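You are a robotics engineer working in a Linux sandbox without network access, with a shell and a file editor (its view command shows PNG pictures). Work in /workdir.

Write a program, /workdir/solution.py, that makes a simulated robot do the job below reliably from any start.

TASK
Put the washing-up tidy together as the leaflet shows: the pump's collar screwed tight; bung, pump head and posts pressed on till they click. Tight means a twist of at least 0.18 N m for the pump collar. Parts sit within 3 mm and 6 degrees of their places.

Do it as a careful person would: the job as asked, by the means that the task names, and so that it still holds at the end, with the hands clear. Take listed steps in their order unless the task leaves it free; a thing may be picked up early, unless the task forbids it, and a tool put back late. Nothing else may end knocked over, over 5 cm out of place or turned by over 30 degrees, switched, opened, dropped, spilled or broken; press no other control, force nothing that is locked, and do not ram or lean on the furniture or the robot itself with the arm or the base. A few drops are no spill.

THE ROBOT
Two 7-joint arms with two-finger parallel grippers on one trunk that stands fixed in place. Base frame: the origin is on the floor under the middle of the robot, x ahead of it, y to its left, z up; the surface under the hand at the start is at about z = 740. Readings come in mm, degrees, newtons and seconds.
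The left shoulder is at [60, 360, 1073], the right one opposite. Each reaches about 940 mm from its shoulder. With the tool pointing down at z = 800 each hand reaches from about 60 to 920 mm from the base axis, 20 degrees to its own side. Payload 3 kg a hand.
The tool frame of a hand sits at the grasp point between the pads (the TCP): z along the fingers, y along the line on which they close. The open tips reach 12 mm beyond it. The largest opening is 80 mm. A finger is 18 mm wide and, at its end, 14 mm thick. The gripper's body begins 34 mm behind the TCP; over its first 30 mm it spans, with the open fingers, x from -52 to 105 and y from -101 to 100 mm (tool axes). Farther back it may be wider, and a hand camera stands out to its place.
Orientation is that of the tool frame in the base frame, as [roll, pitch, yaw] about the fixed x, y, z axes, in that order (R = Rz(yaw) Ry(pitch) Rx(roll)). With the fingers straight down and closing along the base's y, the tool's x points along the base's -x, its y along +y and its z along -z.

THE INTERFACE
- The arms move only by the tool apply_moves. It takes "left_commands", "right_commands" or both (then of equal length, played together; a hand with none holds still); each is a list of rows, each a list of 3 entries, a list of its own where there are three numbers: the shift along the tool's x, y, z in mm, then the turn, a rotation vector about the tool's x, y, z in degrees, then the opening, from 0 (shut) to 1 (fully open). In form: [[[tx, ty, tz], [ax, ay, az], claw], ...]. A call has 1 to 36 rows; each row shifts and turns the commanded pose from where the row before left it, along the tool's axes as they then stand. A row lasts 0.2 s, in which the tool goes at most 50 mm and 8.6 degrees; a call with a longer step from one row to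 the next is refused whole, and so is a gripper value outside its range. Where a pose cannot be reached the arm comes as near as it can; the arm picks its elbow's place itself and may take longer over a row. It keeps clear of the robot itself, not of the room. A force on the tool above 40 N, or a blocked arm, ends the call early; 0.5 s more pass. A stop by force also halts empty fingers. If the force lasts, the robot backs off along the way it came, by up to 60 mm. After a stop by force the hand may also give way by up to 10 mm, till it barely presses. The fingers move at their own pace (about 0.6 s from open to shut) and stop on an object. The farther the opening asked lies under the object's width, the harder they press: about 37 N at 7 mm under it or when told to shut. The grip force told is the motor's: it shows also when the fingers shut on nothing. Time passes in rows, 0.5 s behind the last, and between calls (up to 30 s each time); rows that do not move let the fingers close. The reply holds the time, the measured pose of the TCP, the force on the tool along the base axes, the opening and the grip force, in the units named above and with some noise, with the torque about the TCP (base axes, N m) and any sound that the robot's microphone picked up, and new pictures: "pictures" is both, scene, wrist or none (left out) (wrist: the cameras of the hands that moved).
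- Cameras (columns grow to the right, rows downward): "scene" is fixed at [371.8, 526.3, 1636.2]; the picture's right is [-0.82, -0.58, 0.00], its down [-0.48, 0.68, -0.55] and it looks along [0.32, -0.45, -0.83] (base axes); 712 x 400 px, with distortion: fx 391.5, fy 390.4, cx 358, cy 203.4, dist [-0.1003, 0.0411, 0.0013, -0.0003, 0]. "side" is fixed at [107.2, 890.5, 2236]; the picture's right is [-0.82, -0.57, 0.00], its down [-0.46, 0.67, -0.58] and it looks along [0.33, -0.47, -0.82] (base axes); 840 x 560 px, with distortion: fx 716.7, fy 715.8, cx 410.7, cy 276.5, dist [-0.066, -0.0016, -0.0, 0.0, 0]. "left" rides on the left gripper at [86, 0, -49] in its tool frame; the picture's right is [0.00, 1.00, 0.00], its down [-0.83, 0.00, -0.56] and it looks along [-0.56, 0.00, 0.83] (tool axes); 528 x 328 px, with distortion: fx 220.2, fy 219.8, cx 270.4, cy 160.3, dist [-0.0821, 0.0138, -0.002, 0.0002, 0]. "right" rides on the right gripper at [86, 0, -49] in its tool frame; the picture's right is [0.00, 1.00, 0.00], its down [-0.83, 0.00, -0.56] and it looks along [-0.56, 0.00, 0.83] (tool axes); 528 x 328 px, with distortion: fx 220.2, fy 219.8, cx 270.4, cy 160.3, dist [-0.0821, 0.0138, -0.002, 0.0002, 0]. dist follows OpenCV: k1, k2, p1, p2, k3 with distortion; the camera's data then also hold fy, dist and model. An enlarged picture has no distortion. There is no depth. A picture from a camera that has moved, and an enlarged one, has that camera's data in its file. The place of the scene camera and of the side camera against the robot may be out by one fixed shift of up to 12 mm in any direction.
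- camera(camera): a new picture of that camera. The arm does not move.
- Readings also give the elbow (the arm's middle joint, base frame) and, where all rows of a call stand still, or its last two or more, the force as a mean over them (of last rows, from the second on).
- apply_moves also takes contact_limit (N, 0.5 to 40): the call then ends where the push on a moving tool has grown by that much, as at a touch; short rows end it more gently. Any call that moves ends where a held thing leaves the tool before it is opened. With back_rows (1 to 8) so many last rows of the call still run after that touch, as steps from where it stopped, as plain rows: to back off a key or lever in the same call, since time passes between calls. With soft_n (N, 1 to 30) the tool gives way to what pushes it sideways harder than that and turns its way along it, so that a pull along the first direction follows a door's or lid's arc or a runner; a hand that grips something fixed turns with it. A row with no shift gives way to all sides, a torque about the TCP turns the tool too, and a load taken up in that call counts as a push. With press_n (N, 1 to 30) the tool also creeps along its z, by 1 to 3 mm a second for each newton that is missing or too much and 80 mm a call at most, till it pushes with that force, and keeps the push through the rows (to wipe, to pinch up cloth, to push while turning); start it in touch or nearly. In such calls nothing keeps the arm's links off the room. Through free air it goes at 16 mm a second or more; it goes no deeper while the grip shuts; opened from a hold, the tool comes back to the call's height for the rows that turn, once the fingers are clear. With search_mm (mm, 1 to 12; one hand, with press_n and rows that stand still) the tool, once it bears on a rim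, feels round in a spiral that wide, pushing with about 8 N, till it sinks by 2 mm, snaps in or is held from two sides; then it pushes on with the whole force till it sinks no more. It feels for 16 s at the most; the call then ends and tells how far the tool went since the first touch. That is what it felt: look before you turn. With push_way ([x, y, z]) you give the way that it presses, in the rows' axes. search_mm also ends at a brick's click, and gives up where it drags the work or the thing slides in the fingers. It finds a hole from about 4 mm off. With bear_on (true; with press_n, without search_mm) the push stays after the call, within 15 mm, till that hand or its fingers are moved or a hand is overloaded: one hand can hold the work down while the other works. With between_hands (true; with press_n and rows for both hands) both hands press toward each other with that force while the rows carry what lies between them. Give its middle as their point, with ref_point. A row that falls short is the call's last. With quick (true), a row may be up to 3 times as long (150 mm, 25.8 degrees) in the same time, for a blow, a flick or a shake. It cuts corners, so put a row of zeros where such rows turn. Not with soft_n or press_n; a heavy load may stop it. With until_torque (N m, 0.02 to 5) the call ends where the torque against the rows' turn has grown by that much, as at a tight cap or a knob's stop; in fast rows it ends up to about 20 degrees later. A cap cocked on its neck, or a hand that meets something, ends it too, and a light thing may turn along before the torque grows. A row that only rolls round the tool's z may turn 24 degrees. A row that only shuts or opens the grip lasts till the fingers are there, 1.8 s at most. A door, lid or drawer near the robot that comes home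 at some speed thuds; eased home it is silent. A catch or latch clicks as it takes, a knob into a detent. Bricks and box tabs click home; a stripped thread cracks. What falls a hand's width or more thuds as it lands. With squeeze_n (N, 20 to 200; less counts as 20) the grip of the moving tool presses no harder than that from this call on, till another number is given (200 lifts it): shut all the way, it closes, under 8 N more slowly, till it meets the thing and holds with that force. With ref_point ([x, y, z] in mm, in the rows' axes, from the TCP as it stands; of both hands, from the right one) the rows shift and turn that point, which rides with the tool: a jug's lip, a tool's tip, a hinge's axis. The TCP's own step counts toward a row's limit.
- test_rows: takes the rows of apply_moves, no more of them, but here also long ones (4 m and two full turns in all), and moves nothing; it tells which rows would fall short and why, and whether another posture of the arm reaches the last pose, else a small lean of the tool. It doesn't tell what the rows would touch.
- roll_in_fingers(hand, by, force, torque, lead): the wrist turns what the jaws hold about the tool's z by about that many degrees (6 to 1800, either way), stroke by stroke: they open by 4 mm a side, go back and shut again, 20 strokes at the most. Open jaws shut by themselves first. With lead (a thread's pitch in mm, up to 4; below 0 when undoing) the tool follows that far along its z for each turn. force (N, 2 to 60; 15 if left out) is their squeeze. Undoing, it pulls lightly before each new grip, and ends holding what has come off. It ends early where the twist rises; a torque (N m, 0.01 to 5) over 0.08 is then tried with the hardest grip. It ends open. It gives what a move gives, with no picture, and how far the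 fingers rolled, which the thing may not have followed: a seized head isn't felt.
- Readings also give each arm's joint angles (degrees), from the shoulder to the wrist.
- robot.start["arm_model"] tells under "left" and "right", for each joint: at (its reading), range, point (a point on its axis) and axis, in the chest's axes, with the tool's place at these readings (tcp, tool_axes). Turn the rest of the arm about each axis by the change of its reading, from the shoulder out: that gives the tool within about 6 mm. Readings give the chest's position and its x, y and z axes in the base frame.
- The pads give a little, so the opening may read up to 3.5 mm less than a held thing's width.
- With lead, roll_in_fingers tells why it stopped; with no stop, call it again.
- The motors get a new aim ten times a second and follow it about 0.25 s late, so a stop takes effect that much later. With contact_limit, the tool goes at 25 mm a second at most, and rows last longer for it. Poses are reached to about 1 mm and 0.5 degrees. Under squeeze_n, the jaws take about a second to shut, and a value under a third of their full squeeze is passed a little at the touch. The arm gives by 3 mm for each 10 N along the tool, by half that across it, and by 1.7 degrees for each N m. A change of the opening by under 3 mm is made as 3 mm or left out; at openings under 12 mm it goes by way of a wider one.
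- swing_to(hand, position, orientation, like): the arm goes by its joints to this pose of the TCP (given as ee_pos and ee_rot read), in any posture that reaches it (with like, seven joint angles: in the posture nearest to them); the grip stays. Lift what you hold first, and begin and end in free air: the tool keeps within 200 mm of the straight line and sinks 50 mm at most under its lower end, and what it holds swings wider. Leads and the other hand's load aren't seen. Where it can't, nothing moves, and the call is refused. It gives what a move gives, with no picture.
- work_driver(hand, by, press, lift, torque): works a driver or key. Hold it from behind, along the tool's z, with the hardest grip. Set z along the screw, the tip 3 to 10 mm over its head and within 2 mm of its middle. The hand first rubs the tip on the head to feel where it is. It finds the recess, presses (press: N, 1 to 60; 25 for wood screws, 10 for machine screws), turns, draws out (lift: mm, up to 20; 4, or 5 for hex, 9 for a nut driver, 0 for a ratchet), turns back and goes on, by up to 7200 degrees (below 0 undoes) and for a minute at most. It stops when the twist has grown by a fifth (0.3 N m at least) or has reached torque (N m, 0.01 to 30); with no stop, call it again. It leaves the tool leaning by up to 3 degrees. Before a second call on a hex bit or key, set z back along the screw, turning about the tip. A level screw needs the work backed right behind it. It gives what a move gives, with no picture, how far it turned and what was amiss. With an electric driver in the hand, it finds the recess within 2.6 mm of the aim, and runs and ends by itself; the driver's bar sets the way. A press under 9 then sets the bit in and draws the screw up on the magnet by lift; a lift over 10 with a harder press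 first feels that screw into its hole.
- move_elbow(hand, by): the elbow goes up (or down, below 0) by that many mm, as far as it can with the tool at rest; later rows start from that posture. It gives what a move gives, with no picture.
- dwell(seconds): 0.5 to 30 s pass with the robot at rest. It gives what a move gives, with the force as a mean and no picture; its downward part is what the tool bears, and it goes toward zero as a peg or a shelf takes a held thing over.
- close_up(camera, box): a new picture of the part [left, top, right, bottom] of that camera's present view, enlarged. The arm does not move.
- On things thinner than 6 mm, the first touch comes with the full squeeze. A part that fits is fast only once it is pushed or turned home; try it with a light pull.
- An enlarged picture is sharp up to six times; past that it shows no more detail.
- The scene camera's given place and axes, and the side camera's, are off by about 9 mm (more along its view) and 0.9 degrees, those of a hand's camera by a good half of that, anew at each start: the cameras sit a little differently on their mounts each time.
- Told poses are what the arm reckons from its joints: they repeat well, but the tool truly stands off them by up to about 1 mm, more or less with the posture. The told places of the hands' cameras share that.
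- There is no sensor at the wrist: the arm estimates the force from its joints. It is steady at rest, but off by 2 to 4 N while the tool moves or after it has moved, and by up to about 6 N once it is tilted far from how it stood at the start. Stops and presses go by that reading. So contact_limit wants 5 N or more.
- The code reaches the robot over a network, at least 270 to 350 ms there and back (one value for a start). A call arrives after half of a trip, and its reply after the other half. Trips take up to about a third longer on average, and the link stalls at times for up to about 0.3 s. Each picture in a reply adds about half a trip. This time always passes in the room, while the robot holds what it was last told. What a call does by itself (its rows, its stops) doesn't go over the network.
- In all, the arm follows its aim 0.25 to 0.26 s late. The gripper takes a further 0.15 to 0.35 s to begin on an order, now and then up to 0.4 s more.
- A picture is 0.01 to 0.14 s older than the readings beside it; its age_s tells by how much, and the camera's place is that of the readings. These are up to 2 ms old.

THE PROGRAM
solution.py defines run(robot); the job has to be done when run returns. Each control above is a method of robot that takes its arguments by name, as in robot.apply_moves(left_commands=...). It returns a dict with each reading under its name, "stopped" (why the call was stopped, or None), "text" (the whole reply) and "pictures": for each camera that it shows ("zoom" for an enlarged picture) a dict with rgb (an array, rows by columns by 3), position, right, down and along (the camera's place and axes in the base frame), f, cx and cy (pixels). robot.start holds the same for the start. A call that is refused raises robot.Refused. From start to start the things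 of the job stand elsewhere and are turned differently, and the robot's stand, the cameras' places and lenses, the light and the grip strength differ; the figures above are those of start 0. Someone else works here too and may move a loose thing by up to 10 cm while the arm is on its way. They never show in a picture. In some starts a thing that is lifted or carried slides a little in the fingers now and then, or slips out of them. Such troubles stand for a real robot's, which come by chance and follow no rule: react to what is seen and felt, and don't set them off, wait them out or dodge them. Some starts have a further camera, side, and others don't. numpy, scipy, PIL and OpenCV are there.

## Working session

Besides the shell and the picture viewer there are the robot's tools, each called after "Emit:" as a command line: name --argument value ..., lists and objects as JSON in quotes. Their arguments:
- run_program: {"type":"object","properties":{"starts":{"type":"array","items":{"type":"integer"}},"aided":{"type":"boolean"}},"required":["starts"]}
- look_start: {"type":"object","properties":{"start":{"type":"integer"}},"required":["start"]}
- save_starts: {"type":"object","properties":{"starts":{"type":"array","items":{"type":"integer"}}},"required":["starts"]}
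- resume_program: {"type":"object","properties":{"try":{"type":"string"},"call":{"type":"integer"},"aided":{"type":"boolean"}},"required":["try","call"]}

Start 0 reads:
clock: 0.0
left_ee_pos: [451.4, 281.3, 1069.0]
left_ee_rot: [180.0, 0.0, 180.0]
left_force: [0.0, 0.0, 0.0]
left_wrist_torque: [0.0, 0.0, 0.0]
left_grip_width: 80.0
left_gripper_force: 0.0
left_joint angles: [4.9, -26.0, 6.1, 145.4, 3.1, 60.6, 8.9]
left_elbow: [-5.0, 357.0, 1392.9]
right_ee_pos: [609.7, -274.6, 1016.5]
right_ee_rot: [180.0, 0.0, -180.0]
right_force: [0.0, 0.0, 0.0]
right_wrist_torque: [0.0, 0.0, 0.0]
right_grip_width: 80.0
right_gripper_force: 0.0
right_joint angles: [5.4, 4.8, 3.5, 121.0, -0.4, 54.2, 9.1]
right_elbow: [168.1, -345.0, 1381.1]
chest position: [0.0, 0.0, 1073.1]
chest axes: [[1.0, 0.0, 0.0], [0.0, 1.0, 0.0], [0.0, 0.0, 1.0]]
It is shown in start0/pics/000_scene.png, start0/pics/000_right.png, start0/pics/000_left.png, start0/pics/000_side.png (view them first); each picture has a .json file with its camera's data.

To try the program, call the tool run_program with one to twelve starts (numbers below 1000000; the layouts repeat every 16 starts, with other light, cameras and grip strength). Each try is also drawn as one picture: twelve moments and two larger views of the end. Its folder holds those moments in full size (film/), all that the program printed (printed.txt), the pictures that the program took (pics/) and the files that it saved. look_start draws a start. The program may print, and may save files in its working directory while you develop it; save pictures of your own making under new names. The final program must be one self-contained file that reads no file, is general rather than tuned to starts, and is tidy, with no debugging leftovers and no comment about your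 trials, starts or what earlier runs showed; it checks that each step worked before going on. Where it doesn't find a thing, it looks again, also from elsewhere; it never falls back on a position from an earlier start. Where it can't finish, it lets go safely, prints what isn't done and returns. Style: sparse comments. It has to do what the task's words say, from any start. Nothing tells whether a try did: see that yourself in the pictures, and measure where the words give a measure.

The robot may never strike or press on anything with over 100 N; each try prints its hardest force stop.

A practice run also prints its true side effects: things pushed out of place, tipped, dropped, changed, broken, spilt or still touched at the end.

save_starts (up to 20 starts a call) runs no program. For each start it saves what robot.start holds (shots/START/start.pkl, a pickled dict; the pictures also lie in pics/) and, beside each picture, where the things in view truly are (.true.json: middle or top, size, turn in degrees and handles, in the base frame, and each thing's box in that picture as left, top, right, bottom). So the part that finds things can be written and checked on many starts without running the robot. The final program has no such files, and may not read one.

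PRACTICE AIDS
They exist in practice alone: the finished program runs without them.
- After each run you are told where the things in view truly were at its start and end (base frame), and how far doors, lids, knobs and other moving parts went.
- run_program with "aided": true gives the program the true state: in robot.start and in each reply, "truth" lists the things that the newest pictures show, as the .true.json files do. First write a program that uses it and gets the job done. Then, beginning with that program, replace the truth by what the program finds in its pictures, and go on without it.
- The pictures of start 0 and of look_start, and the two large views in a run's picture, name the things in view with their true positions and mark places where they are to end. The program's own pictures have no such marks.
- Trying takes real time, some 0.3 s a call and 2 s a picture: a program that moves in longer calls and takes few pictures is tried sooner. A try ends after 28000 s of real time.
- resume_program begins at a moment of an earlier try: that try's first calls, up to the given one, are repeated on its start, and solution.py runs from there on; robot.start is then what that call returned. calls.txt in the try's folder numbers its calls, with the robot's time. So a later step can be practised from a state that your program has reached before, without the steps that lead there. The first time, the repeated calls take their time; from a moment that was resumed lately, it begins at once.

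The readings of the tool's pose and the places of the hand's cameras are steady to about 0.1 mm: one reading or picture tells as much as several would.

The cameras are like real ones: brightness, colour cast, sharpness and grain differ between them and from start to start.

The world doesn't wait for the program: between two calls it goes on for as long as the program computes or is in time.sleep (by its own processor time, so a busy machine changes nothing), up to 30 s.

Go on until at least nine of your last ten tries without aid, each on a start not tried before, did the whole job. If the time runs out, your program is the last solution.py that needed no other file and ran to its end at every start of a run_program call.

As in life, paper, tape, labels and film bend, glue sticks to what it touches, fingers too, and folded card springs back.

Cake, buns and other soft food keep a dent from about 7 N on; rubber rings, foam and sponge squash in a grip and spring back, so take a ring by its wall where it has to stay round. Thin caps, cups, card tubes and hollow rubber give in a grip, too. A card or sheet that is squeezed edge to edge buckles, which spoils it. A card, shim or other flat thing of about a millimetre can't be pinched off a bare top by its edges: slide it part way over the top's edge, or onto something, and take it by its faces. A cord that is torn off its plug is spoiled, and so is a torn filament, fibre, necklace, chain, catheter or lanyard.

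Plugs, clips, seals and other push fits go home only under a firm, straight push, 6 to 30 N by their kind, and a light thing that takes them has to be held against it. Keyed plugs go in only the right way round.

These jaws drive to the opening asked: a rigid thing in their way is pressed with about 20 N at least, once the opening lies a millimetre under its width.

```bash
cd /workdir; ls -laR . | head -50; for f in start0/pics/*.json; do echo $f; cat $f; echo; done; nproc; free -g; python3 -c "import numpy, scipy, cv2, PIL; print(numpy.__version__, scipy.__version__, cv2.__version__, PIL.__version__)"; pip list 2>/dev/null
```

```text
.:
total 16
drwxr-xr-x  4 agent agent 4096 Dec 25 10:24 .
drwxr-xr-x 22 root  root  4096 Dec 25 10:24 ..
drwxr-xr-x  2 agent agent 4096 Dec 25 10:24 pics
drwxr-xr-x  3 agent agent 4096 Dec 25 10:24 start0

./pics:
total 8
drwxr-xr-x 2 agent agent 4096 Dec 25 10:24 .
drwxr-xr-x 4 agent agent 4096 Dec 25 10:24 ..

./start0:
total 12
drwxr-xr-x 3 agent agent 4096 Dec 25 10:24 .
drwxr-xr-x 4 agent agent 4096 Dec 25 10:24 ..
drwxr-xr-x 2 agent agent 4096 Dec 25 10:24 pics

./start0/pics:
total 1680
drwxr-xr-x 2 agent agent   4096 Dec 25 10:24 .
drwxr-xr-x 3 agent agent   4096 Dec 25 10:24 ..
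-rw-r--r-- 1 agent agent    268 Jan  1  1970 000_left.json
-rw-r--r-- 1 agent agent 244039 Jan  1  1970 000_left.png
-rw-r--r-- 1 agent agent    273 Jan  1  1970 000_right.json
-rw-r--r-- 1 agent agent 253370 Jan  1  1970 000_right.png
-rw-r--r-- 1 agent agent    274 Jan  1  1970 000_scene.json
-rw-r--r-- 1 agent agent 458964 Jan  1  1970 000_scene.png
-rw-r--r-- 1 agent agent    268 Jan  1  1970 000_side.json
-rw-r--r-- 1 agent agent 730782 Jan  1  1970 000_side.png
start0/pics/000_left.json
{"position": [365.4, 281.2, 1117.7], "right": [-0.0011, 1.0, 0.001], "down": [0.827, 0.0004, 0.5622], "along": [0.5622, 0.0014, -0.827], "f": 220.2, "cx": 270.4, "cy": 160.3, "fy": 219.8, "dist": [-0.0821, 0.0138, -0.002, 0.0002, 0], "model": "radial", "age_s": 0.044}
start0/pics/000_right.json
{"position": [523.2, -274.8, 1065.6], "right": [-0.0005, 1.0, 0.0011], "down": [0.8271, -0.0002, 0.5619], "along": [0.5619, 0.0012, -0.8272], "f": 220.2, "cx": 270.4, "cy": 160.3, "fy": 219.8, "dist": [-0.0821, 0.0138, -0.002, 0.0002, 0], "model": "radial", "age_s": 0.055}
start0/pics/000_scene.json
{"position": [371.8, 526.3, 1636.2], "right": [-0.8172, -0.5764, 0.0], "down": [-0.481, 0.682, -0.5509], "along": [0.3176, -0.4502, -0.8346], "f": 391.5, "cx": 358.0, "cy": 203.4, "fy": 390.4, "dist": [-0.1003, 0.0411, 0.0013, -0.0003, 0], "model": "radial", "age_s": 0.048}
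start0/pics/000_side.json
{"position": [107.2, 890.5, 2236.0], "right": [-0.8222, -0.5693, 0.0], "down": [-0.4646, 0.671, -0.5778], "along": [0.3289, -0.475, -0.8162], "f": 716.7, "cx": 410.7, "cy": 276.5, "fy": 715.8, "dist": [-0.066, -0.0016, -0.0, 0.0, 0], "model": "radial", "age_s": 0.095}
2
               total        used        free      shared  buff/cache   available
Mem:               3           0           3           0           0           3
Swap:              0           0           0
2.3.5 1.16.1 4.12.0 12.3.0
```

View /workdir/start0/pics/000_scene.png

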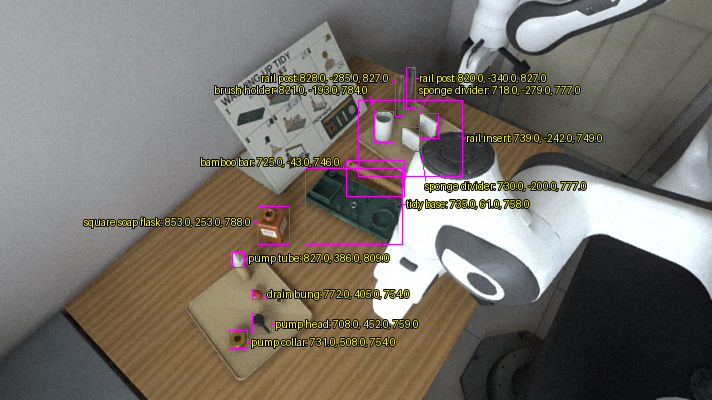

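View /workdir/start0/pics/000_right.png

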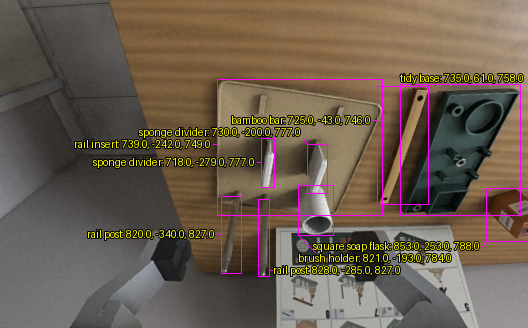

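View /workdir/start0/pics/000_left.png

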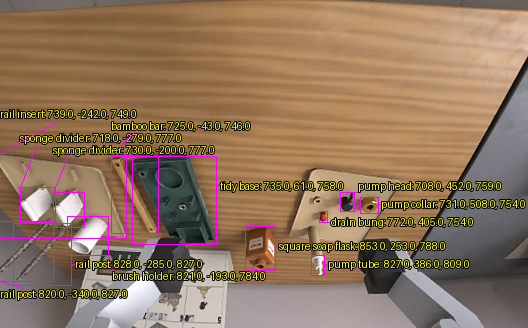

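View /workdir/start0/pics/000_side.png

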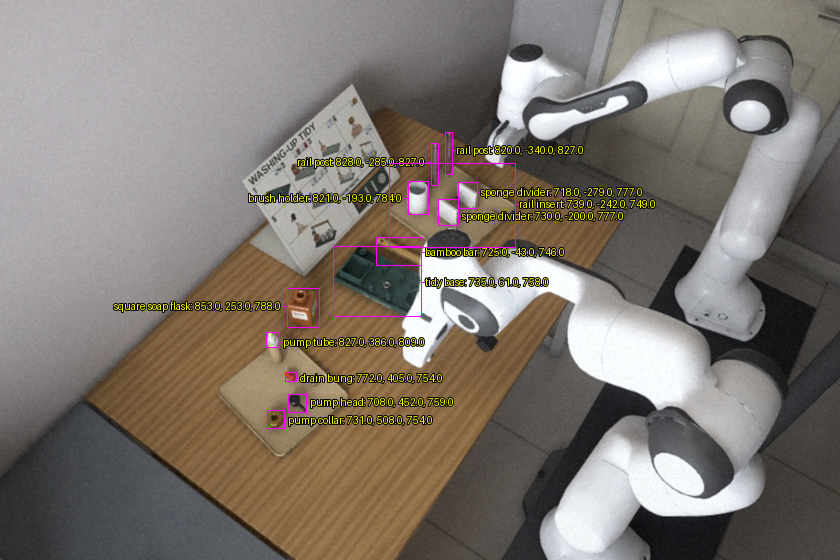

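Emit:
save_starts --starts '[0,1,2,3,4,5,6,7,8,9,10,11,12,13,14,15]'

```text
shots/0: start.pkl, pics/000_scene.true.json, pics/000_right.true.json, pics/000_left.true.json, pics/000_side.true.json
shots/1: start.pkl, pics/000_scene.true.json, pics/000_right.true.json, pics/000_left.true.json, pics/000_side.true.json
shots/2: start.pkl, pics/000_scene.true.json, pics/000_right.true.json, pics/000_left.true.json, pics/000_side.true.json
shots/3: start.pkl, pics/000_scene.true.json, pics/000_right.true.json, pics/000_left.true.json, pics/000_side.true.json
shots/4: start.pkl, pics/000_scene.true.json, pics/000_right.true.json, pics/000_left.true.json, pics/000_side.true.json
shots/5: start.pkl, pics/000_scene.true.json, pics/000_right.true.json, pics/000_left.true.json, pics/000_side.true.json
shots/6: start.pkl, pics/000_scene.true.json, pics/000_right.true.json, pics/000_left.true.json, pics/000_side.true.json
shots/7: start.pkl, pics/000_scene.true.json, pics/000_right.true.json, pics/000_left.true.json, pics/000_side.true.json
shots/8: start.pkl, pics/000_scene.true.json, pics/000_right.true.json, pics/000_left.true.json, pics/000_side.true.json
shots/9: start.pkl, pics/000_scene.true.json, pics/000_right.true.json, pics/000_left.true.json, pics/000_side.true.json
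shots/10: start.pkl, pics/000_scene.true.json, pics/000_right.true.json, pics/000_left.true.json, pics/000_side.true.json
shots/11: start.pkl, pics/000_scene.true.json, pics/000_right.true.json, pics/000_left.true.json, pics/000_side.true.json
shots/12: start.pkl, pics/000_scene.true.json, pics/000_right.true.json, pics/000_left.true.json, pics/000_side.true.json
shots/13: start.pkl, pics/000_scene.true.json, pics/000_right.true.json, pics/000_left.true.json, pics/000_side.true.json
shots/14: start.pkl, pics/000_scene.true.json, pics/000_right.true.json, pics/000_left.true.json, pics/000_side.true.json
shots/15: start.pkl, pics/000_scene.true.json, pics/000_right.true.json, pics/000_left.true.json, pics/000_side.true.json
```

```bash
cd /workdir; ls -R shots/0; cat shots/0/pics/000_scene.true.json; echo; cat shots/0/pics/000_right.true.json; python3 -c "
import pickle
d=pickle.load(open('shots/0/start.pkl','rb'))
for k,v in d.items():
    if k=='pictures':
        for c,p in v.items(): print(c,{a:(b.shape if hasattr(b,'shape') and b.ndim>1 else b) for a,b in p.items()})
    else: print(k,repr(v))
"; which gcc g++ cc clang; python3 --version; python3 -c "import matplotlib"
```

```text
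shots/0:
pics
start.pkl

shots/0/pics:
000_left.json
000_left.png
000_left.true.json
000_right.json
000_right.png
000_right.true.json
000_scene.json
000_scene.png
000_scene.true.json
000_side.json
000_side.png
000_side.true.json
{"time_s": 0.0, "things": [{"name": "tidy base", "centre": [735.0, 61.0, 758.0], "size": [260.0, 120.0, 37.0], "yaw": -176.0, "tilt": 0, "foot_top_z": [740.0, 777.0], "box": [305, 168, 402, 244]}, {"name": "square soap flask", "centre": [853.0, 253.0, 788.0], "size": [56.0, 56.0, 96.0], "yaw": -67.0, "tilt": 0, "foot_top_z": [740.0, 836.0], "box": [257, 206, 289, 244]}, {"name": "pump tube", "centre": [827.0, 386.0, 809.0], "size": [27.0, 27.0, 120.0], "yaw": -100.0, "tilt": 0, "foot_top_z": [749.0, 869.0], "box": [232, 252, 244, 267]}, {"name": "sponge divider", "centre": [730.0, -200.0, 777.0], "size": [12.0, 62.0, 64.0], "yaw": -98.0, "tilt": 0, "foot_top_z": [745.0, 809.0], "box": [401, 127, 421, 151]}, {"name": "sponge divider", "centre": [718.0, -279.0, 777.0], "size": [12.0, 62.0, 64.0], "yaw": -98.0, "tilt": 0, "foot_top_z": [745.0, 809.0], "box": [419, 113, 438, 138]}, {"name": "brush holder", "centre": [821.0, -193.0, 784.0], "size": [52.0, 52.0, 78.0], "yaw": -98.0, "tilt": 0, "foot_top_z": [745.0, 823.0], "box": [374, 111, 393, 142]}, {"name": "bamboo bar", "centre": [725.0, -43.0, 746.0], "size": [236.0, 18.0, 12.0], "yaw": 2.0, "tilt": 0, "foot_top_z": [740.0, 752.0], "box": [346, 160, 404, 196]}, {"name": "pump collar", "centre": [731.0, 508.0, 754.0], "size": [36.0, 36.0, 18.0], "yaw": 165.0, "tilt": 0, "foot_top_z": [745.0, 763.0], "box": [229, 330, 247, 348]}, {"name": "pump head", "centre": [708.0, 452.0, 759.0], "size": [26.0, 52.0, 28.0], "yaw": -100.0, "tilt": 0, "foot_top_z": [745.0, 773.0], "box": [252, 313, 271, 333]}, {"name":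 "drain bung", "centre": [772.0, 405.0, 754.0], "size": [18.0, 18.0, 26.0], "yaw": -176.0, "tilt": 96, "foot_top_z": [743.0, 764.0], "box": [252, 289, 263, 299]}, {"name": "rail post", "centre": [828.0, -285.0, 827.0], "size": [13.0, 13.0, 163.0], "yaw": -98.0, "tilt": 0, "foot_top_z": [746.0, 909.0], "box": [395, 75, 403, 116]}, {"name": "rail post", "centre": [820.0, -340.0, 827.0], "size": [13.0, 13.0, 163.0], "yaw": -98.0, "tilt": 0, "foot_top_z": [746.0, 909.0], "box": [406, 67, 415, 108]}, {"name": "rail insert", "centre": [739.0, -242.0, 749.0], "size": [255.0, 250.0, 19.0], "yaw": -98.0, "tilt": 0, "foot_top_z": [740.0, 759.0], "box": [358, 100, 462, 176]}]}
{"time_s": 0.0, "things": [{"name": "tidy base", "centre": [735.0, 61.0, 758.0], "size": [260.0, 120.0, 37.0], "yaw": -176.0, "tilt": 0, "foot_top_z": [740.0, 777.0], "box": [400, 84, 520, 215]}, {"name": "square soap flask", "centre": [853.0, 253.0, 788.0], "size": [56.0, 56.0, 96.0], "yaw": -67.0, "tilt": 0, "foot_top_z": [740.0, 836.0], "box": [486, 188, 549, 241]}, {"name": "pump tube", "centre": [827.0, 386.0, 809.0], "size": [27.0, 27.0, 120.0], "yaw": -100.0, "tilt": 0, "foot_top_z": [749.0, 869.0]}, {"name": "sponge divider", "centre": [730.0, -200.0, 777.0], "size": [12.0, 62.0, 64.0], "yaw": -98.0, "tilt": 0, "foot_top_z": [745.0, 809.0], "box": [307, 144, 327, 193]}, {"name": "sponge divider", "centre": [718.0, -279.0, 777.0], "size": [12.0, 62.0, 64.0], "yaw": -98.0, "tilt": 0, "foot_top_z": [745.0, 809.0], "box": [261, 138, 274, 187]}, {"name": "brush holder", "centre": [821.0, -193.0, 784.0], "size": [52.0, 52.0, 78.0], "yaw": -98.0, "tilt": 0, "foot_top_z": [745.0, 823.0], "box": [298, 185, 333, 235]}, {"name": "bamboo bar", "centre": [725.0, -43.0, 746.0], "size": [236.0, 18.0, 12.0], "yaw": 2.0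, "tilt": 0, "foot_top_z": [740.0, 752.0], "box": [377, 86, 428, 204]}, {"name": "pump collar", "centre": [731.0, 508.0, 754.0], "size": [36.0, 36.0, 18.0], "yaw": 165.0, "tilt": 0, "foot_top_z": [745.0, 763.0]}, {"name": "pump head", "centre": [708.0, 452.0, 759.0], "size": [26.0, 52.0, 28.0], "yaw": -100.0, "tilt": 0, "foot_top_z": [745.0, 773.0]}, {"name": "drain bung", "centre": [772.0, 405.0, 754.0], "size": [18.0, 18.0, 26.0], "yaw": -176.0, "tilt": 96, "foot_top_z": [743.0, 764.0]}, {"name": "rail post", "centre": [828.0, -285.0, 827.0], "size": [13.0, 13.0, 163.0], "yaw": -98.0, "tilt": 0, "foot_top_z": [746.0, 909.0], "box": [258, 199, 269, 276]}, {"name": "rail post", "centre": [820.0, -340.0, 827.0], "size": [13.0, 13.0, 163.0], "yaw": -98.0, "tilt": 0, "foot_top_z": [746.0, 909.0], "box": [221, 196, 241, 273]}, {"name": "rail insert", "centre": [739.0, -242.0, 749.0], "size": [255.0, 250.0, 19.0], "yaw": -98.0, "tilt": 0, "foot_top_z": [740.0, 759.0], "box": [217, 79, 382, 215]}]}stopped None
text 'clock: 0.0\nleft_ee_pos: [451.4, 281.3, 1069.0]\nleft_ee_rot: [180.0, 0.0, 180.0]\nleft_force: [0.0, 0.0, 0.0]\nleft_wrist_torque: [0.0, 0.0, 0.0]\nleft_grip_width: 80.0\nleft_gripper_force: 0.0\nleft_joint angles: [4.9, -26.0, 6.1, 145.4, 3.1, 60.6, 8.9]\nleft_elbow: [-5.0, 357.0, 1392.9]\nright_ee_pos: [609.7, -274.6, 1016.5]\nright_ee_rot: [180.0, 0.0, -180.0]\nright_force: [0.0, 0.0, 0.0]\nright_wrist_torque: [0.0, 0.0, 0.0]\nright_grip_width: 80.0\nright_gripper_force: 0.0\nright_joint angles: [5.4, 4.8, 3.5, 121.0, -0.4, 54.2, 9.1]\nright_elbow: [168.1, -345.0, 1381.1]\nchest position: [0.0, 0.0, 1073.1]\nchest axes: [[1.0, 0.0, 0.0], [0.0, 1.0, 0.0], [0.0, 0.0, 1.0]]'
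clock 0.0
left_ee_pos [451.4, 281.3, 1069.0]
left_ee_rot [180.0, 0.0, 180.0]
left_force [0.0, 0.0, 0.0]
left_wrist_torque [0.0, 0.0, 0.0]
left_grip_width 80.0
left_gripper_force 0.0
left_joint angles [4.9, -26.0, 6.1, 145.4, 3.1, 60.6, 8.9]
left_elbow [-5.0, 357.0, 1392.9]
right_ee_pos [609.7, -274.6, 1016.5]
right_ee_rot [180.0, 0.0, -180.0]
right_force [0.0, 0.0, 0.0]
right_wrist_torque [0.0, 0.0, 0.0]
right_grip_width 80.0
right_gripper_force 0.0
right_joint angles [5.4, 4.8, 3.5, 121.0, -0.4, 54.2, 9.1]
right_elbow [168.1, -345.0, 1381.1]
chest position [0.0, 0.0, 1073.1]
chest axes [[1.0, 0.0, 0.0], [0.0, 1.0, 0.0], [0.0, 0.0, 1.0]]
scene {'position': array([ 371.8,  526.3, 1636.2]), 'right': array([-0.8172, -0.5764,  0.    ]), 'down': array([-0.481 ,  0.682 , -0.5509]), 'along': array([ 0.3176, -0.4502, -0.8346]), 'f': 391.5, 'cx': 358.0, 'cy': 203.4, 'fy': 390.4, 'dist': array([-0.1003,  0.0411,  0.0013, -0.0003,  0.    ]), 'model': 'radial', 'age_s': 0.048, 'rgb': (400, 712, 3)}
right {'position': array([ 523.2, -274.8, 1065.6]), 'right': array([-5.0e-04,  1.0e+00,  1.1e-03]), 'down': array([ 8.271e-01, -2.000e-04,  5.619e-01]), 'along': array([ 0.5619,  0.0012, -0.8272]), 'f': 220.2, 'cx': 270.4, 'cy': 160.3, 'fy': 219.8, 'dist': array([-0.0821,  0.0138, -0.002 ,  0.0002,  0.    ]), 'model': 'radial', 'age_s': 0.055, 'rgb': (328, 528, 3)}
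left {'position': array([ 365.4,  281.2, 1117.7]), 'right': array([-0.0011,  1.    ,  0.001 ]), 'down': array([8.270e-01, 4.000e-04, 5.622e-01]), 'along': array([ 0.5622,  0.0014, -0.827 ]), 'f': 220.2, 'cx': 270.4, 'cy': 160.3, 'fy': 219.8, 'dist': array([-0.0821,  0.0138, -0.002 ,  0.0002,  0.    ]), 'model': 'radial', 'age_s': 0.044, 'rgb': (328, 528, 3)}
side {'position': array([ 107.2,  890.5, 2236. ]), 'right': array([-0.8222, -0.5693,  0.    ]), 'down': array([-0.4646,  0.671 , -0.5778]), 'along': array([ 0.3289, -0.475 , -0.8162]), 'f': 716.7, 'cx': 410.7, 'cy': 276.5, 'fy': 715.8, 'dist': array([-0.066 , -0.0016, -0.    ,  0.    ,  0.    ]), 'model': 'radial', 'age_s': 0.095, 'rgb': (560, 840, 3)}
arm_model {'left': {'at': [4.89, -26.03, 6.07, 145.37, 3.06, 60.55, 8.87], 'range': [[-164.0, 164.0], [-99.0, 99.0], [-164.0, 164.0], [6.0, 174.0], [-164.0, 164.0], [-33.0, 179.0], [-209.0, 119.0]], 'point': [[60.0, 360.0, 0.0], [60.0, 360.0, 0.0], [-78.2, 371.8, 283.9], [-5.5, 356.8, 319.9], [364.3, 294.8, 203.0], [364.3, 294.8, 203.0], [451.3, 281.3, 96.0]], 'axis': [[0.0, 0.0, -1.0], [0.0852, 0.9964, 0.0], [0.4373, -0.0374, -0.8985], [0.1794, 0.9827, 0.0464], [-0.8606, 0.1339, 0.4914], [0.1538, 0.9881, -0.0001], [-0.0003, 0.0001, 1.0]], 'slides': [False, False, False, False, False, False, False], 'tcp': [451.3, 281.3, -4.0], 'tool_axes': [[-1.0, -0.0004, -0.0003], [-0.0004, 1.0, -0.0001], [0.0003, -0.0001, -1.0]]}, 'right': {'at': [5.36, 4.8, 3.5, 120.97, -0.35, 54.25, 9.06], 'range': [[-164.0, 164.0], [-99.0, 99.0], [-164.0, 164.0], [6.0, 174.0], [-164.0, 164.0], [-33.0, 179.0], [-209.0, 119.0]], 'point': [[60.0, -360.0, 0.0], [60.0, -360.0, 0.0], [86.4, -357.5, 314.9], [167.6, -344.8, 308.0], [523.0, -288.7, 150.5], [523.0, -288.7, 150.5], [609.9, -274.8, 43.5]],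 'axis': [[0.0, 0.0, 1.0], [-0.0934, 0.9956, 0.0], [0.0834, 0.0078, 0.9965], [-0.1539, 0.9881, 0.0051], [0.8013, 0.1278, -0.5845], [-0.1574, 0.9875, 0.0001], [-0.0002, 0.0001, -1.0]], 'slides': [False, False, False, False, False, False, False], 'tcp': [609.8, -274.8, -56.5], 'tool_axes': [[-1.0, 0.0, 0.0002], [0.0, 1.0, 0.0001], [-0.0002, 0.0001, -1.0]]}}
Python 3.13.15which: no gcc in (/usr/local/sbin:/usr/local/bin:/usr/sbin:/usr/bin:/sbin:/bin)
which: no g++ in (/usr/local/sbin:/usr/local/bin:/usr/sbin:/usr/bin:/sbin:/bin)
which: no cc in (/usr/local/sbin:/usr/local/bin:/usr/sbin:/usr/bin:/sbin:/bin)
which: no clang in (/usr/local/sbin:/usr/local/bin:/usr/sbin:/usr/bin:/sbin:/bin)
Traceback (most recent call last):
  File "<string>", line 1, in <module>
    import matplotlib
ModuleNotFoundError: No module named 'matplotlib'
```

```bash
cd /workdir; cat > tt.py <<'E'
import json,glob,pickle
for s in range(16):
    d=pickle.load(open(f'shots/{s}/start.pkl','rb'))
    print('---',s,list(d['pictures']),d['left_ee_pos'],d['right_ee_pos'],d['chest position'],d['pictures']['scene']['position'])
    seen={}
    for f in glob.glob(f'shots/{s}/pics/*.true.json'):
        for t in json.load(open(f))['things']:
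            seen[(t['name'],tuple(t['centre']))]=t
    for k,t in sorted(seen.items()):
        print('  %-20s'%t['name'],[int(v) for v in t['centre']],[int(v) for v in t['size']],int(t['yaw']),t['tilt'],[int(v) for v in t['foot_top_z']], {a:b for a,b in t.items() if a not in('name','centre','size','yaw','tilt','foot_top_z','box')} or '')
E
python3 tt.py
```

```text
--- 0 ['scene', 'right', 'left', 'side'] [451.4, 281.3, 1069.0] [609.7, -274.6, 1016.5] [0.0, 0.0, 1073.1] [ 371.8  526.3 1636.2]
  bamboo bar           [725, -43, 746] [236, 18, 12] 2 0 [740, 752] 
  brush holder         [821, -193, 784] [52, 52, 78] -98 0 [745, 823] 
  drain bung           [772, 405, 754] [18, 18, 26] -176 96 [743, 764] 
  pump collar          [731, 508, 754] [36, 36, 18] 165 0 [745, 763] 
  pump head            [708, 452, 759] [26, 52, 28] -100 0 [745, 773] 
  pump tube            [827, 386, 809] [27, 27, 120] -100 0 [749, 869] 
  rail insert          [739, -242, 749] [255, 250, 19] -98 0 [740, 759] 
  rail post            [820, -340, 827] [13, 13, 163] -98 0 [746, 909] 
  rail post            [828, -285, 827] [13, 13, 163] -98 0 [746, 909] 
  sponge divider       [718, -279, 777] [12, 62, 64] -98 0 [745, 809] 
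  sponge divider       [730, -200, 777] [12, 62, 64] -98 0 [745, 809] 
  square soap flask    [853, 253, 788] [56, 56, 96] -67 0 [740, 836] 
  tidy base            [735, 61, 758] [260, 120, 37] -176 0 [740, 777] 
--- 1 ['scene', 'right', 'left', 'side'] [605.2, 262.7, 1039.2] [511.1, -249.1, 1082.6] [0.0, 0.0, 1073.2] [ 828.6  576.8 1629.3]
  bamboo bar           [496, -129, 751] [236, 18, 12] -30 3 [740, 763] 
  brush holder         [771, -197, 784] [52, 52, 78] -82 0 [745, 823] 
  drain bung           [694, 348, 754] [18, 18, 26] 68 96 [743, 764] 
  pump collar          [674, 470, 754] [36, 36, 18] -94 0 [745, 763] 
  pump head            [645, 373, 759] [26, 52, 28] -180 0 [745, 773] 
  pump insert          [699, 408, 785] [210, 230, 91] -94 0 [740, 831] 
  pump tube            [770, 352, 809] [27, 27, 120] -94 0 [749, 869] 
  rail insert          [705, -267, 749] [255, 250, 19] -82 0 [740, 759] 
  rail post            [803, -284, 827] [13, 13, 163] -82 0 [746, 909] 
  rail post            [811, -338, 827] [13, 13, 163] -82 0 [746, 909] 
  sponge divider       [684, -230, 777] [12, 62, 64] -82 0 [745, 809] 
  sponge divider       [696, -309, 777] [12, 62, 64] -82 0 [745, 809] 
  square soap flask    [937, 161, 788] [56, 56, 96] -164 0 [740, 836] 
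  tidy base            [710, 35, 758] [260, 120, 37] 81 0 [740, 777] 
--- 2 ['scene', 'right', 'left', 'side'] [569.4, 379.7, 1038.4] [646.5, -175.9, 996.7] [-0.0, -0.1, 1073.2] [ 772.9  666.  1579.2]
  bamboo bar           [551, -184, 758] [236, 18, 12] -98 0 [752, 764] 
  brush holder         [729, -147, 784] [52, 52, 78] -98 0 [745, 823] 
  drain bung           [628, 454, 754] [18, 18, 26] 19 96 [740, 767] 
  pump collar          [684, 501, 754] [36, 36, 18] 117 0 [745, 763] 
  pump head            [611, 483, 759] [26, 52, 28] -95 0 [745, 773] 
  pump insert          [650, 500, 785] [210, 230, 91] -90 0 [740, 831] 
  pump tube            [725, 450, 809] [27, 27, 120] -90 0 [749, 869] 
  rail insert          [647, -197, 749] [255, 250, 19] -98 0 [740, 759] 
  rail post            [730, -293, 827] [13, 13, 163] -98 0 [746, 909] 
  rail post            [737, -239, 827] [13, 13, 163] -98 0 [746, 909] 
  sponge divider       [627, -234, 777] [12, 62, 64] -98 0 [745, 809] 
  sponge divider       [637, -155, 777] [12, 62, 64] -98 0 [745, 809] 
  square soap flask    [666, 293, 788] [56, 56, 96] -114 0 [740, 836] 
  tidy base            [660, 104, 758] [260, 120, 37] 144 0 [740, 777] 
  tidy leaflet         [921, 20, 873] [420, 193, 265] -91 0 [740, 1005] 
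--- 3 ['scene', 'right', 'left', 'side'] [647.0, 126.2, 994.6] [565.6, -341.6, 992.0] [0.1, 0.0, 1073.0] [ 529.4 -703.8 1552.5]
  bamboo bar           [572, -297, 752] [236, 18, 12] -5 3 [740, 763] 
  brush holder         [838, -344, 784] [52, 52, 78] -96 0 [745, 823] 
  drain bung           [753, 242, 754] [18, 18, 26] 41 96 [743, 764] 
  pump collar          [728, 368, 754] [36, 36, 18] -96 0 [745, 763] 
  pump head            [803, 352, 759] [26, 52, 28] 125 0 [745, 773] 
  pump insert          [751, 305, 785] [210, 230, 91] -96 0 [740, 831] 
  pump tube            [820, 247, 809] [27, 27, 120] -96 0 [749, 869] 
  rail insert          [758, -397, 749] [255, 250, 19] -96 0 [740, 759] 
  rail post            [844, -490, 827] [13, 13, 163] -96 0 [746, 909] 
  rail post            [850, -436, 827] [13, 13, 163] -96 0 [746, 909] 
  sponge divider       [739, -435, 777] [12, 62, 64] -96 0 [745, 809] 
  sponge divider       [747, -355, 777] [12, 62, 64] -96 0 [745, 809] 
  square soap flask    [948, 182, 788] [56, 56, 96] -121 0 [740, 836] 
  tidy base            [700, 2, 758] [260, 120, 37] -131 0 [740, 777] 
--- 4 ['scene', 'right', 'left', 'side'] [437.0, 348.9, 1027.7] [482.4, -51.0, 1034.1] [0.1, 0.0, 1073.0] [ 787.1  960.5 1401.4]
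  bamboo bar           [560, -30, 755] [236, 18, 12] -154 0 [749, 761] 
  brush holder         [705, -83, 784] [52, 52, 78] -90 0 [745, 823] 
  drain bung           [696, 495, 754] [18, 18, 26] -1 96 [743, 764] 
  pump collar          [611, 560, 754] [36, 36, 18] -88 0 [745, 763] 
  pump head            [591, 495, 759] [26, 52, 28] -88 0 [745, 773] 
  pump insert          [644, 502, 785] [210, 230, 91] -88 0 [740, 831] 
  pump tube            [720, 454, 809] [27, 27, 120] -88 0 [749, 869] 
  rail insert          [631, -144, 749] [255, 250, 19] -90 0 [740, 759] 
  rail post            [726, -228, 827] [13, 13, 163] -90 0 [746, 909] 
  rail post            [726, -173, 827] [13, 13, 163] -90 0 [746, 909] 
  sponge divider       [615, -104, 777] [12, 62, 64] -90 0 [745, 809] 
  sponge divider       [616, -184, 777] [12, 62, 64] -90 0 [745, 809] 
  square soap flask    [891, 578, 788] [56, 56, 96] 57 0 [740, 836] 
  tidy base            [605, 201, 758] [260, 120, 37] 52 0 [740, 777] 
--- 5 ['scene', 'right', 'left', 'side'] [602.8, 246.8, 999.6] [551.5, -291.9, 1086.2] [0.1, 0.0, 1073.0] [ 833.8 -703.3 1453.3]
  bamboo bar           [606, -293, 758] [236, 18, 12] -87 0 [752, 764] 
  brush holder         [507, -14, 779] [52, 52, 78] 86 0 [740, 818] 
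  drain bung           [684, 331, 759] [18, 18, 26] -92 0 [746, 772] 
  pump collar          [731, 461, 754] [36, 36, 18] 179 0 [745, 763] 
  pump head            [705, 376, 759] [26, 52, 28] 82 0 [745, 773] 
  pump insert          [716, 398, 785] [210, 230, 91] -92 0 [740, 831] 
  pump tube            [790, 345, 809] [27, 27, 120] -92 0 [749, 869] 
  rail insert          [703, -289, 749] [255, 250, 19] -87 0 [740, 759] 
  rail post            [799, -314, 827] [13, 13, 163] -87 0 [746, 909] 
  rail post            [802, -369, 827] [13, 13, 163] -87 0 [746, 909] 
  sponge divider       [686, -249, 777] [12, 62, 64] -87 0 [745, 809] 
  sponge divider       [690, -329, 777] [12, 62, 64] -87 0 [745, 809] 
  square soap flask    [871, 498, 788] [56, 56, 96] -168 0 [740, 836] 
  tidy base            [734, 73, 758] [260, 120, 37] -82 0 [740, 777] 
--- 6 ['scene', 'right', 'left', 'side'] [415.8, 308.8, 1057.5] [504.3, -162.0, 1040.3] [-0.2, 0.2, 1072.9] [ 495.6 -615.9 1439.5]
  bamboo bar           [579, -213, 758] [236, 18, 12] -81 0 [752, 764] 
  brush holder         [703, -98, 784] [52, 52, 78] -167 0 [745, 823] 
  drain bung           [727, 459, 754] [18, 18, 26] -12 96 [743, 764] 
  pump collar          [715, 550, 754] [36, 36, 18] -157 0 [745, 763] 
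  pump head            [665, 492, 759] [26, 52, 28] -80 0 [745, 773] 
  pump tube            [799, 471, 809] [27, 27, 120] -80 0 [749, 869] 
  rail insert          [675, -197, 749] [255, 250, 19] -81 0 [740, 759] 
  rail post            [774, -211, 827] [13, 13, 163] -81 0 [746, 909] 
  rail post            [783, -266, 827] [13, 13, 163] -81 0 [746, 909] 
  sponge divider       [654, -160, 777] [12, 62, 64] -81 0 [745, 809] 
  sponge divider       [667, -239, 777] [12, 62, 64] -81 0 [745, 809] 
  square soap flask    [918, 288, 788] [56, 56, 96] -100 0 [740, 836] 
  tidy base            [658, 206, 758] [260, 120, 37] 52 0 [740, 777] 
--- 7 ['scene', 'right', 'left', 'side'] [532.1, 237.1, 1029.7] [572.8, -291.5, 1072.7] [0.2, -0.0, 1072.9] [ 769.2 -896.8 1725.6]
  bamboo bar           [574, -279, 758] [236, 18, 12] -92 0 [752, 764] 
  brush holder         [368, -39, 779] [52, 52, 78] -122 0 [740, 818] 
  drain bung           [623, 361, 754] [18, 18, 26] 111 97 [741, 766] 
  pump collar          [623, 469, 754] [36, 36, 18] -93 0 [745, 763] 
  pump head            [596, 406, 759] [26, 52, 28] -93 0 [745, 773] 
  pump insert          [649, 408, 785] [210, 230, 91] -93 0 [740, 831] 
  pump tube            [721, 353, 809] [27, 27, 120] -93 0 [749, 869] 
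  rail insert          [671, -281, 749] [255, 250, 19] -92 0 [740, 759] 
  rail post            [764, -369, 827] [13, 13, 163] -92 0 [746, 909] 
  rail post            [766, -314, 827] [13, 13, 163] -92 0 [746, 909] 
  sponge divider       [655, -321, 777] [12, 62, 64] -92 0 [745, 809] 
  sponge divider       [657, -241, 777] [12, 62, 64] -92 0 [745, 809] 
  square soap flask    [816, 243, 788] [56, 56, 96] 38 0 [740, 836] 
  tidy base            [656, 95, 758] [260, 120, 37] 14 0 [740, 777] 
  tidy leaflet         [915, -125, 873] [420, 193, 265] -90 0 [740, 1005] 
--- 8 ['scene', 'right', 'left', 'side'] [479.9, 69.8, 998.2] [494.7, -283.7, 1076.8] [-0.0, 0.0, 1073.0] [  21.5 -598.9 1372.7]
  bamboo bar           [466, -253, 746] [236, 18, 12] 18 0 [740, 752] 
  brush holder         [697, -180, 779] [52, 52, 78] -118 0 [740, 818] 
  drain bung           [608, 235, 759] [18, 18, 26] -92 0 [746, 772] 
  pump collar          [616, 344, 754] [36, 36, 18] 6 0 [745, 763] 
  pump head            [644, 227, 759] [26, 52, 28] 4 0 [745, 773] 
  pump insert          [639, 303, 785] [210, 230, 91] -92 0 [740, 831] 
  pump tube            [713, 250, 809] [27, 27, 120] -92 0 [749, 869] 
  rail insert          [624, -392, 749] [255, 250, 19] -82 0 [740, 759] 
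  rail post            [722, -409, 827] [13, 13, 163] -82 0 [746, 909] 
  rail post            [729, -463, 827] [13, 13, 163] -82 0 [746, 909] 
  sponge divider       [603, -354, 777] [12, 62, 64] -82 0 [745, 809] 
  sponge divider       [614, -433, 777] [12, 62, 64] -82 0 [745, 809] 
  square soap flask    [854, 213, 788] [56, 56, 96] 6 0 [740, 836] 
  tidy base            [596, -48, 758] [260, 120, 37] -3 0 [740, 777] 
--- 9 ['scene', 'right', 'left', 'side'] [542.2, 320.7, 991.6] [532.8, -152.7, 1054.0] [-0.0, -0.0, 1072.8] [ 917.  -599.  1368.7]
  bamboo bar           [474, -89, 752] [236, 18, 12] 179 3 [740, 764] 
  brush holder         [454, -3, 779] [52, 52, 78] 161 0 [740, 818] 
  drain bung           [668, 401, 754] [18, 18, 26] 8 96 [743, 764] 
  pump collar          [697, 501, 754] [36, 36, 18] 19 0 [745, 763] 
  pump head            [632, 452, 759] [26, 52, 28] -94 0 [745, 773] 
  pump insert          [639, 441, 785] [210, 230, 91] -89 0 [740, 831] 
  pump tube            [715, 392, 809] [27, 27, 120] -89 0 [749, 869] 
  rail insert          [641, -220, 749] [255, 250, 19] -101 0 [740, 759] 
  rail post            [719, -321, 827] [13, 13, 163] -101 0 [746, 909] 
  rail post            [729, -267, 827] [13, 13, 163] -101 0 [746, 909] 
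  sponge divider       [619, -257, 777] [12, 62, 64] -101 0 [745, 809] 
  sponge divider       [634, -178, 777] [12, 62, 64] -101 0 [745, 809] 
  square soap flask    [889, 409, 788] [56, 56, 96] 157 0 [740, 836] 
  tidy base            [664, 116, 758] [260, 120, 37] -97 0 [740, 777] 
  tidy leaflet         [915, -75, 873] [420, 193, 265] -90 0 [740, 1005] 
--- 10 ['scene', 'right', 'left', 'side'] [540.0, 290.2, 1014.5] [564.7, -195.1, 1023.2] [0.2, 0.2, 1073.3] [ 948.   657.2 1645.8]
  bamboo bar           [673, -238, 758] [236, 18, 12] -87 0 [752, 764] 
  brush holder         [484, -39, 779] [52, 52, 78] 42 0 [740, 818] 
  drain bung           [797, 449, 754] [18, 18, 26] 59 96 [743, 764] 
  pump collar          [789, 508, 754] [36, 36, 18] -128 0 [745, 763] 
  pump head            [697, 475, 759] [26, 52, 28] 26 0 [745, 773] 
  pump insert          [750, 450, 785] [210, 230, 91] -90 0 [740, 831] 
  pump tube            [825, 400, 809] [27, 27, 120] -90 0 [749, 869] 
  rail insert          [770, -233, 749] [255, 250, 19] -87 0 [740, 759] 
  rail post            [866, -257, 827] [13, 13, 163] -87 0 [746, 909] 
  rail post            [869, -312, 827] [13, 13, 163] -87 0 [746, 909] 
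  sponge divider       [752, -194, 777] [12, 62, 64] -87 0 [745, 809] 
  sponge divider       [757, -274, 777] [12, 62, 64] -87 0 [745, 809] 
  square soap flask    [917, 542, 788] [56, 56, 96] 72 0 [740, 836] 
  tidy base            [706, 94, 758] [260, 120, 37] -35 0 [740, 777] 
--- 11 ['scene', 'right', 'left', 'side'] [559.6, 304.2, 1024.7] [590.1, -116.6, 988.0] [0.2, 0.0, 1073.0] [ 761.1  745.4 1530.2]
  bamboo bar           [621, -217, 758] [236, 18, 12] -79 0 [752, 764] 
  brush holder         [676, -50, 779] [52, 52, 78] 161 0 [740, 818] 
  drain bung           [801, 446, 754] [18, 18, 26] -90 96 [743, 764] 
  pump collar          [707, 509, 754] [36, 36, 18] -113 0 [745, 763] 
  pump head            [697, 445, 759] [26, 52, 28] -90 0 [745, 773] 
  pump insert          [750, 450, 785] [210, 230, 91] -90 0 [740, 831] 
  pump tube            [825, 400, 809] [27, 27, 120] -90 0 [749, 869] 
  rail insert          [716, -199, 749] [255, 250, 19] -79 0 [740, 759] 
  rail post            [815, -210, 827] [13, 13, 163] -79 0 [746, 909] 
  rail post            [826, -264, 827] [13, 13, 163] -79 0 [746, 909] 
  sponge divider       [694, -162, 777] [12, 62, 64] -79 0 [745, 809] 
  sponge divider       [709, -241, 777] [12, 62, 64] -79 0 [745, 809] 
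  square soap flask    [887, 205, 788] [56, 56, 96] -151 0 [740, 836] 
  tidy base            [685, 154, 758] [260, 120, 37] 147 0 [740, 777] 
--- 12 ['scene', 'right', 'left', 'side'] [497.3, 259.2, 1031.3] [575.8, -156.2, 1007.7] [0.0, -0.0, 1073.0] [ 416.8  901.3 1369. ]
  bamboo bar           [580, -156, 758] [236, 18, 12] -95 0 [752, 764] 
  brush holder         [818, 61, 779] [52, 52, 78] 2 0 [740, 818] 
  drain bung           [717, 480, 754] [18, 18, 26] -60 96 [743, 764] 
  pump collar          [695, 557, 754] [36, 36, 18] 14 0 [745, 763] 
  pump head            [651, 452, 759] [26, 52, 28] -91 0 [745, 773] 
  pump insert          [708, 502, 785] [210, 230, 91] -93 0 [740, 831] 
  pump tube            [780, 448, 809] [27, 27, 120] -93 0 [749, 869] 
  rail insert          [676, -163, 749] [255, 250, 19] -95 0 [740, 759] 
  rail post            [764, -255, 827] [13, 13, 163] -95 0 [746, 909] 
  rail post            [769, -201, 827] [13, 13, 163] -95 0 [746, 909] 
  sponge divider       [658, -202, 777] [12, 62, 64] -95 0 [745, 809] 
  sponge divider       [665, -122, 777] [12, 62, 64] -95 0 [745, 809] 
  square soap flask    [527, 308, 788] [56, 56, 96] -23 0 [740, 836] 
  tidy base            [679, 161, 758] [260, 120, 37] 97 0 [740, 777] 
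--- 13 ['scene', 'right', 'left', 'side'] [489.9, 243.8, 1055.2] [514.0, -150.8, 1033.4] [0.0, 0.1, 1073.0] [ 268.8 -605.8 1894.1]
  bamboo bar           [669, -164, 755] [236, 18, 12] -14 4 [745, 764] 
  brush holder         [846, -8, 779] [52, 52, 78] 23 0 [740, 818] 
  drain bung           [773, 375, 753] [18, 18, 26] -154 96 [741, 766] 
  pump collar          [713, 464, 754] [36, 36, 18] -113 0 [745, 763] 
  pump head            [708, 349, 759] [26, 52, 28] -115 0 [745, 773] 
  pump insert          [766, 405, 785] [210, 230, 91] -90 0 [740, 831] 
  pump tube            [841, 355, 809] [27, 27, 120] -90 0 [749, 869] 
  rail insert          [762, -275, 749] [255, 250, 19] -84 0 [740, 759] 
  rail post            [860, -294, 827] [13, 13, 163] -84 0 [746, 909] 
  rail post            [866, -349, 827] [13, 13, 163] -84 0 [746, 909] 
  sponge divider       [743, -237, 777] [12, 62, 64] -84 0 [745, 809] 
  sponge divider       [752, -316, 777] [12, 62, 64] -84 0 [745, 809] 
  square soap flask    [885, 255, 788] [56, 56, 96] 62 0 [740, 836] 
  tidy base            [722, 75, 758] [260, 120, 37] 97 0 [740, 777] 
--- 14 ['scene', 'right', 'left', 'side'] [658.9, 194.1, 983.3] [538.9, -370.5, 1059.6] [0.0, 0.2, 1073.1] [ 891.8 -709.4 1412.5]
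  bamboo bar           [536, -356, 758] [236, 18, 12] -78 0 [752, 764] 
  brush holder         [671, -228, 784] [52, 52, 78] -96 0 [745, 823] 
  drain bung           [647, 338, 753] [18, 18, 26] -17 96 [741, 766] 
  pump collar          [611, 409, 754] [36, 36, 18] -79 0 [745, 763] 
  pump head            [673, 411, 759] [26, 52, 28] -88 0 [745, 773] 
  pump insert          [651, 356, 785] [210, 230, 91] -79 0 [740, 831] 
  pump tube            [734, 321, 809] [27, 27, 120] -79 0 [749, 869] 
  rail insert          [631, -337, 749] [255, 250, 19] -78 0 [740, 759] 
  rail post            [731, -347, 827] [13, 13, 163] -78 0 [746, 909] 
  rail post            [742, -401, 827] [13, 13, 163] -78 0 [746, 909] 
  sponge divider       [609, -301, 777] [12, 62, 64] -78 0 [745, 809] 
  sponge divider       [625, -379, 777] [12, 62, 64] -78 0 [745, 809] 
  square soap flask    [526, 179, 788] [56, 56, 96] 1 0 [740, 836] 
  tidy base            [623, -3, 758] [260, 120, 37] 0 0 [740, 777] 
--- 15 ['scene', 'right', 'left', 'side'] [498.5, 289.5, 1055.4] [584.6, -149.4, 1048.8] [0.1, -0.0, 1073.0] [ 889.6 -561.5 1458.9]
  bamboo bar           [521, -229, 758] [236, 18, 12] -100 0 [752, 764] 
  brush holder         [677, -54, 779] [52, 52, 78] -86 0 [740, 818] 
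  drain bung           [627, 412, 754] [18, 18, 26] -170 96 [743, 764] 
  pump collar          [677, 499, 754] [36, 36, 18] -152 0 [745, 763] 
  pump head            [610, 455, 759] [26, 52, 28] -101 0 [745, 773] 
  pump insert          [663, 450, 785] [210, 230, 91] -101 0 [740, 831] 
  pump tube            [727, 386, 809] [27, 27, 120] -101 0 [749, 869] 
  rail insert          [617, -245, 749] [255, 250, 19] -100 0 [740, 759] 
  rail post            [697, -345, 827] [13, 13, 163] -100 0 [746, 909] 
  rail post            [706, -291, 827] [13, 13, 163] -100 0 [746, 909] 
  sponge divider       [596, -282, 777] [12, 62, 64] -100 0 [745, 809] 
  sponge divider       [609, -203, 777] [12, 62, 64] -100 0 [745, 809] 
  square soap flask    [742, 485, 793] [56, 56, 96] -101 0 [745, 841] 
  tidy base            [596, 146, 758] [260, 120, 37] -71 0 [740, 777] 
  tidy leaflet         [915, -75, 873] [420, 193, 265] -90 0 [740, 1005] 
```

```bash
cd /workdir; mkdir -p v; python3 -c "
import pickle,cv2,numpy as np
ims=[]
for s in range(16):
    d=pickle.load(open(f'shots/{s}/start.pkl','rb'))
    im=d['pictures']['scene']['rgb'][:,:,::-1].copy()
    im=cv2.resize(im,(534,300),interpolation=cv2.INTER_AREA)
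    cv2.putText(im,str(s),(5,25),0,1,(0,255,255),2)
    ims.append(im)
cv2.imwrite('v/a.png',np.vstack([np.hstack(ims[i*4:i*4+4]) for i in range(4)]))
"
```

```text
(no output)
```

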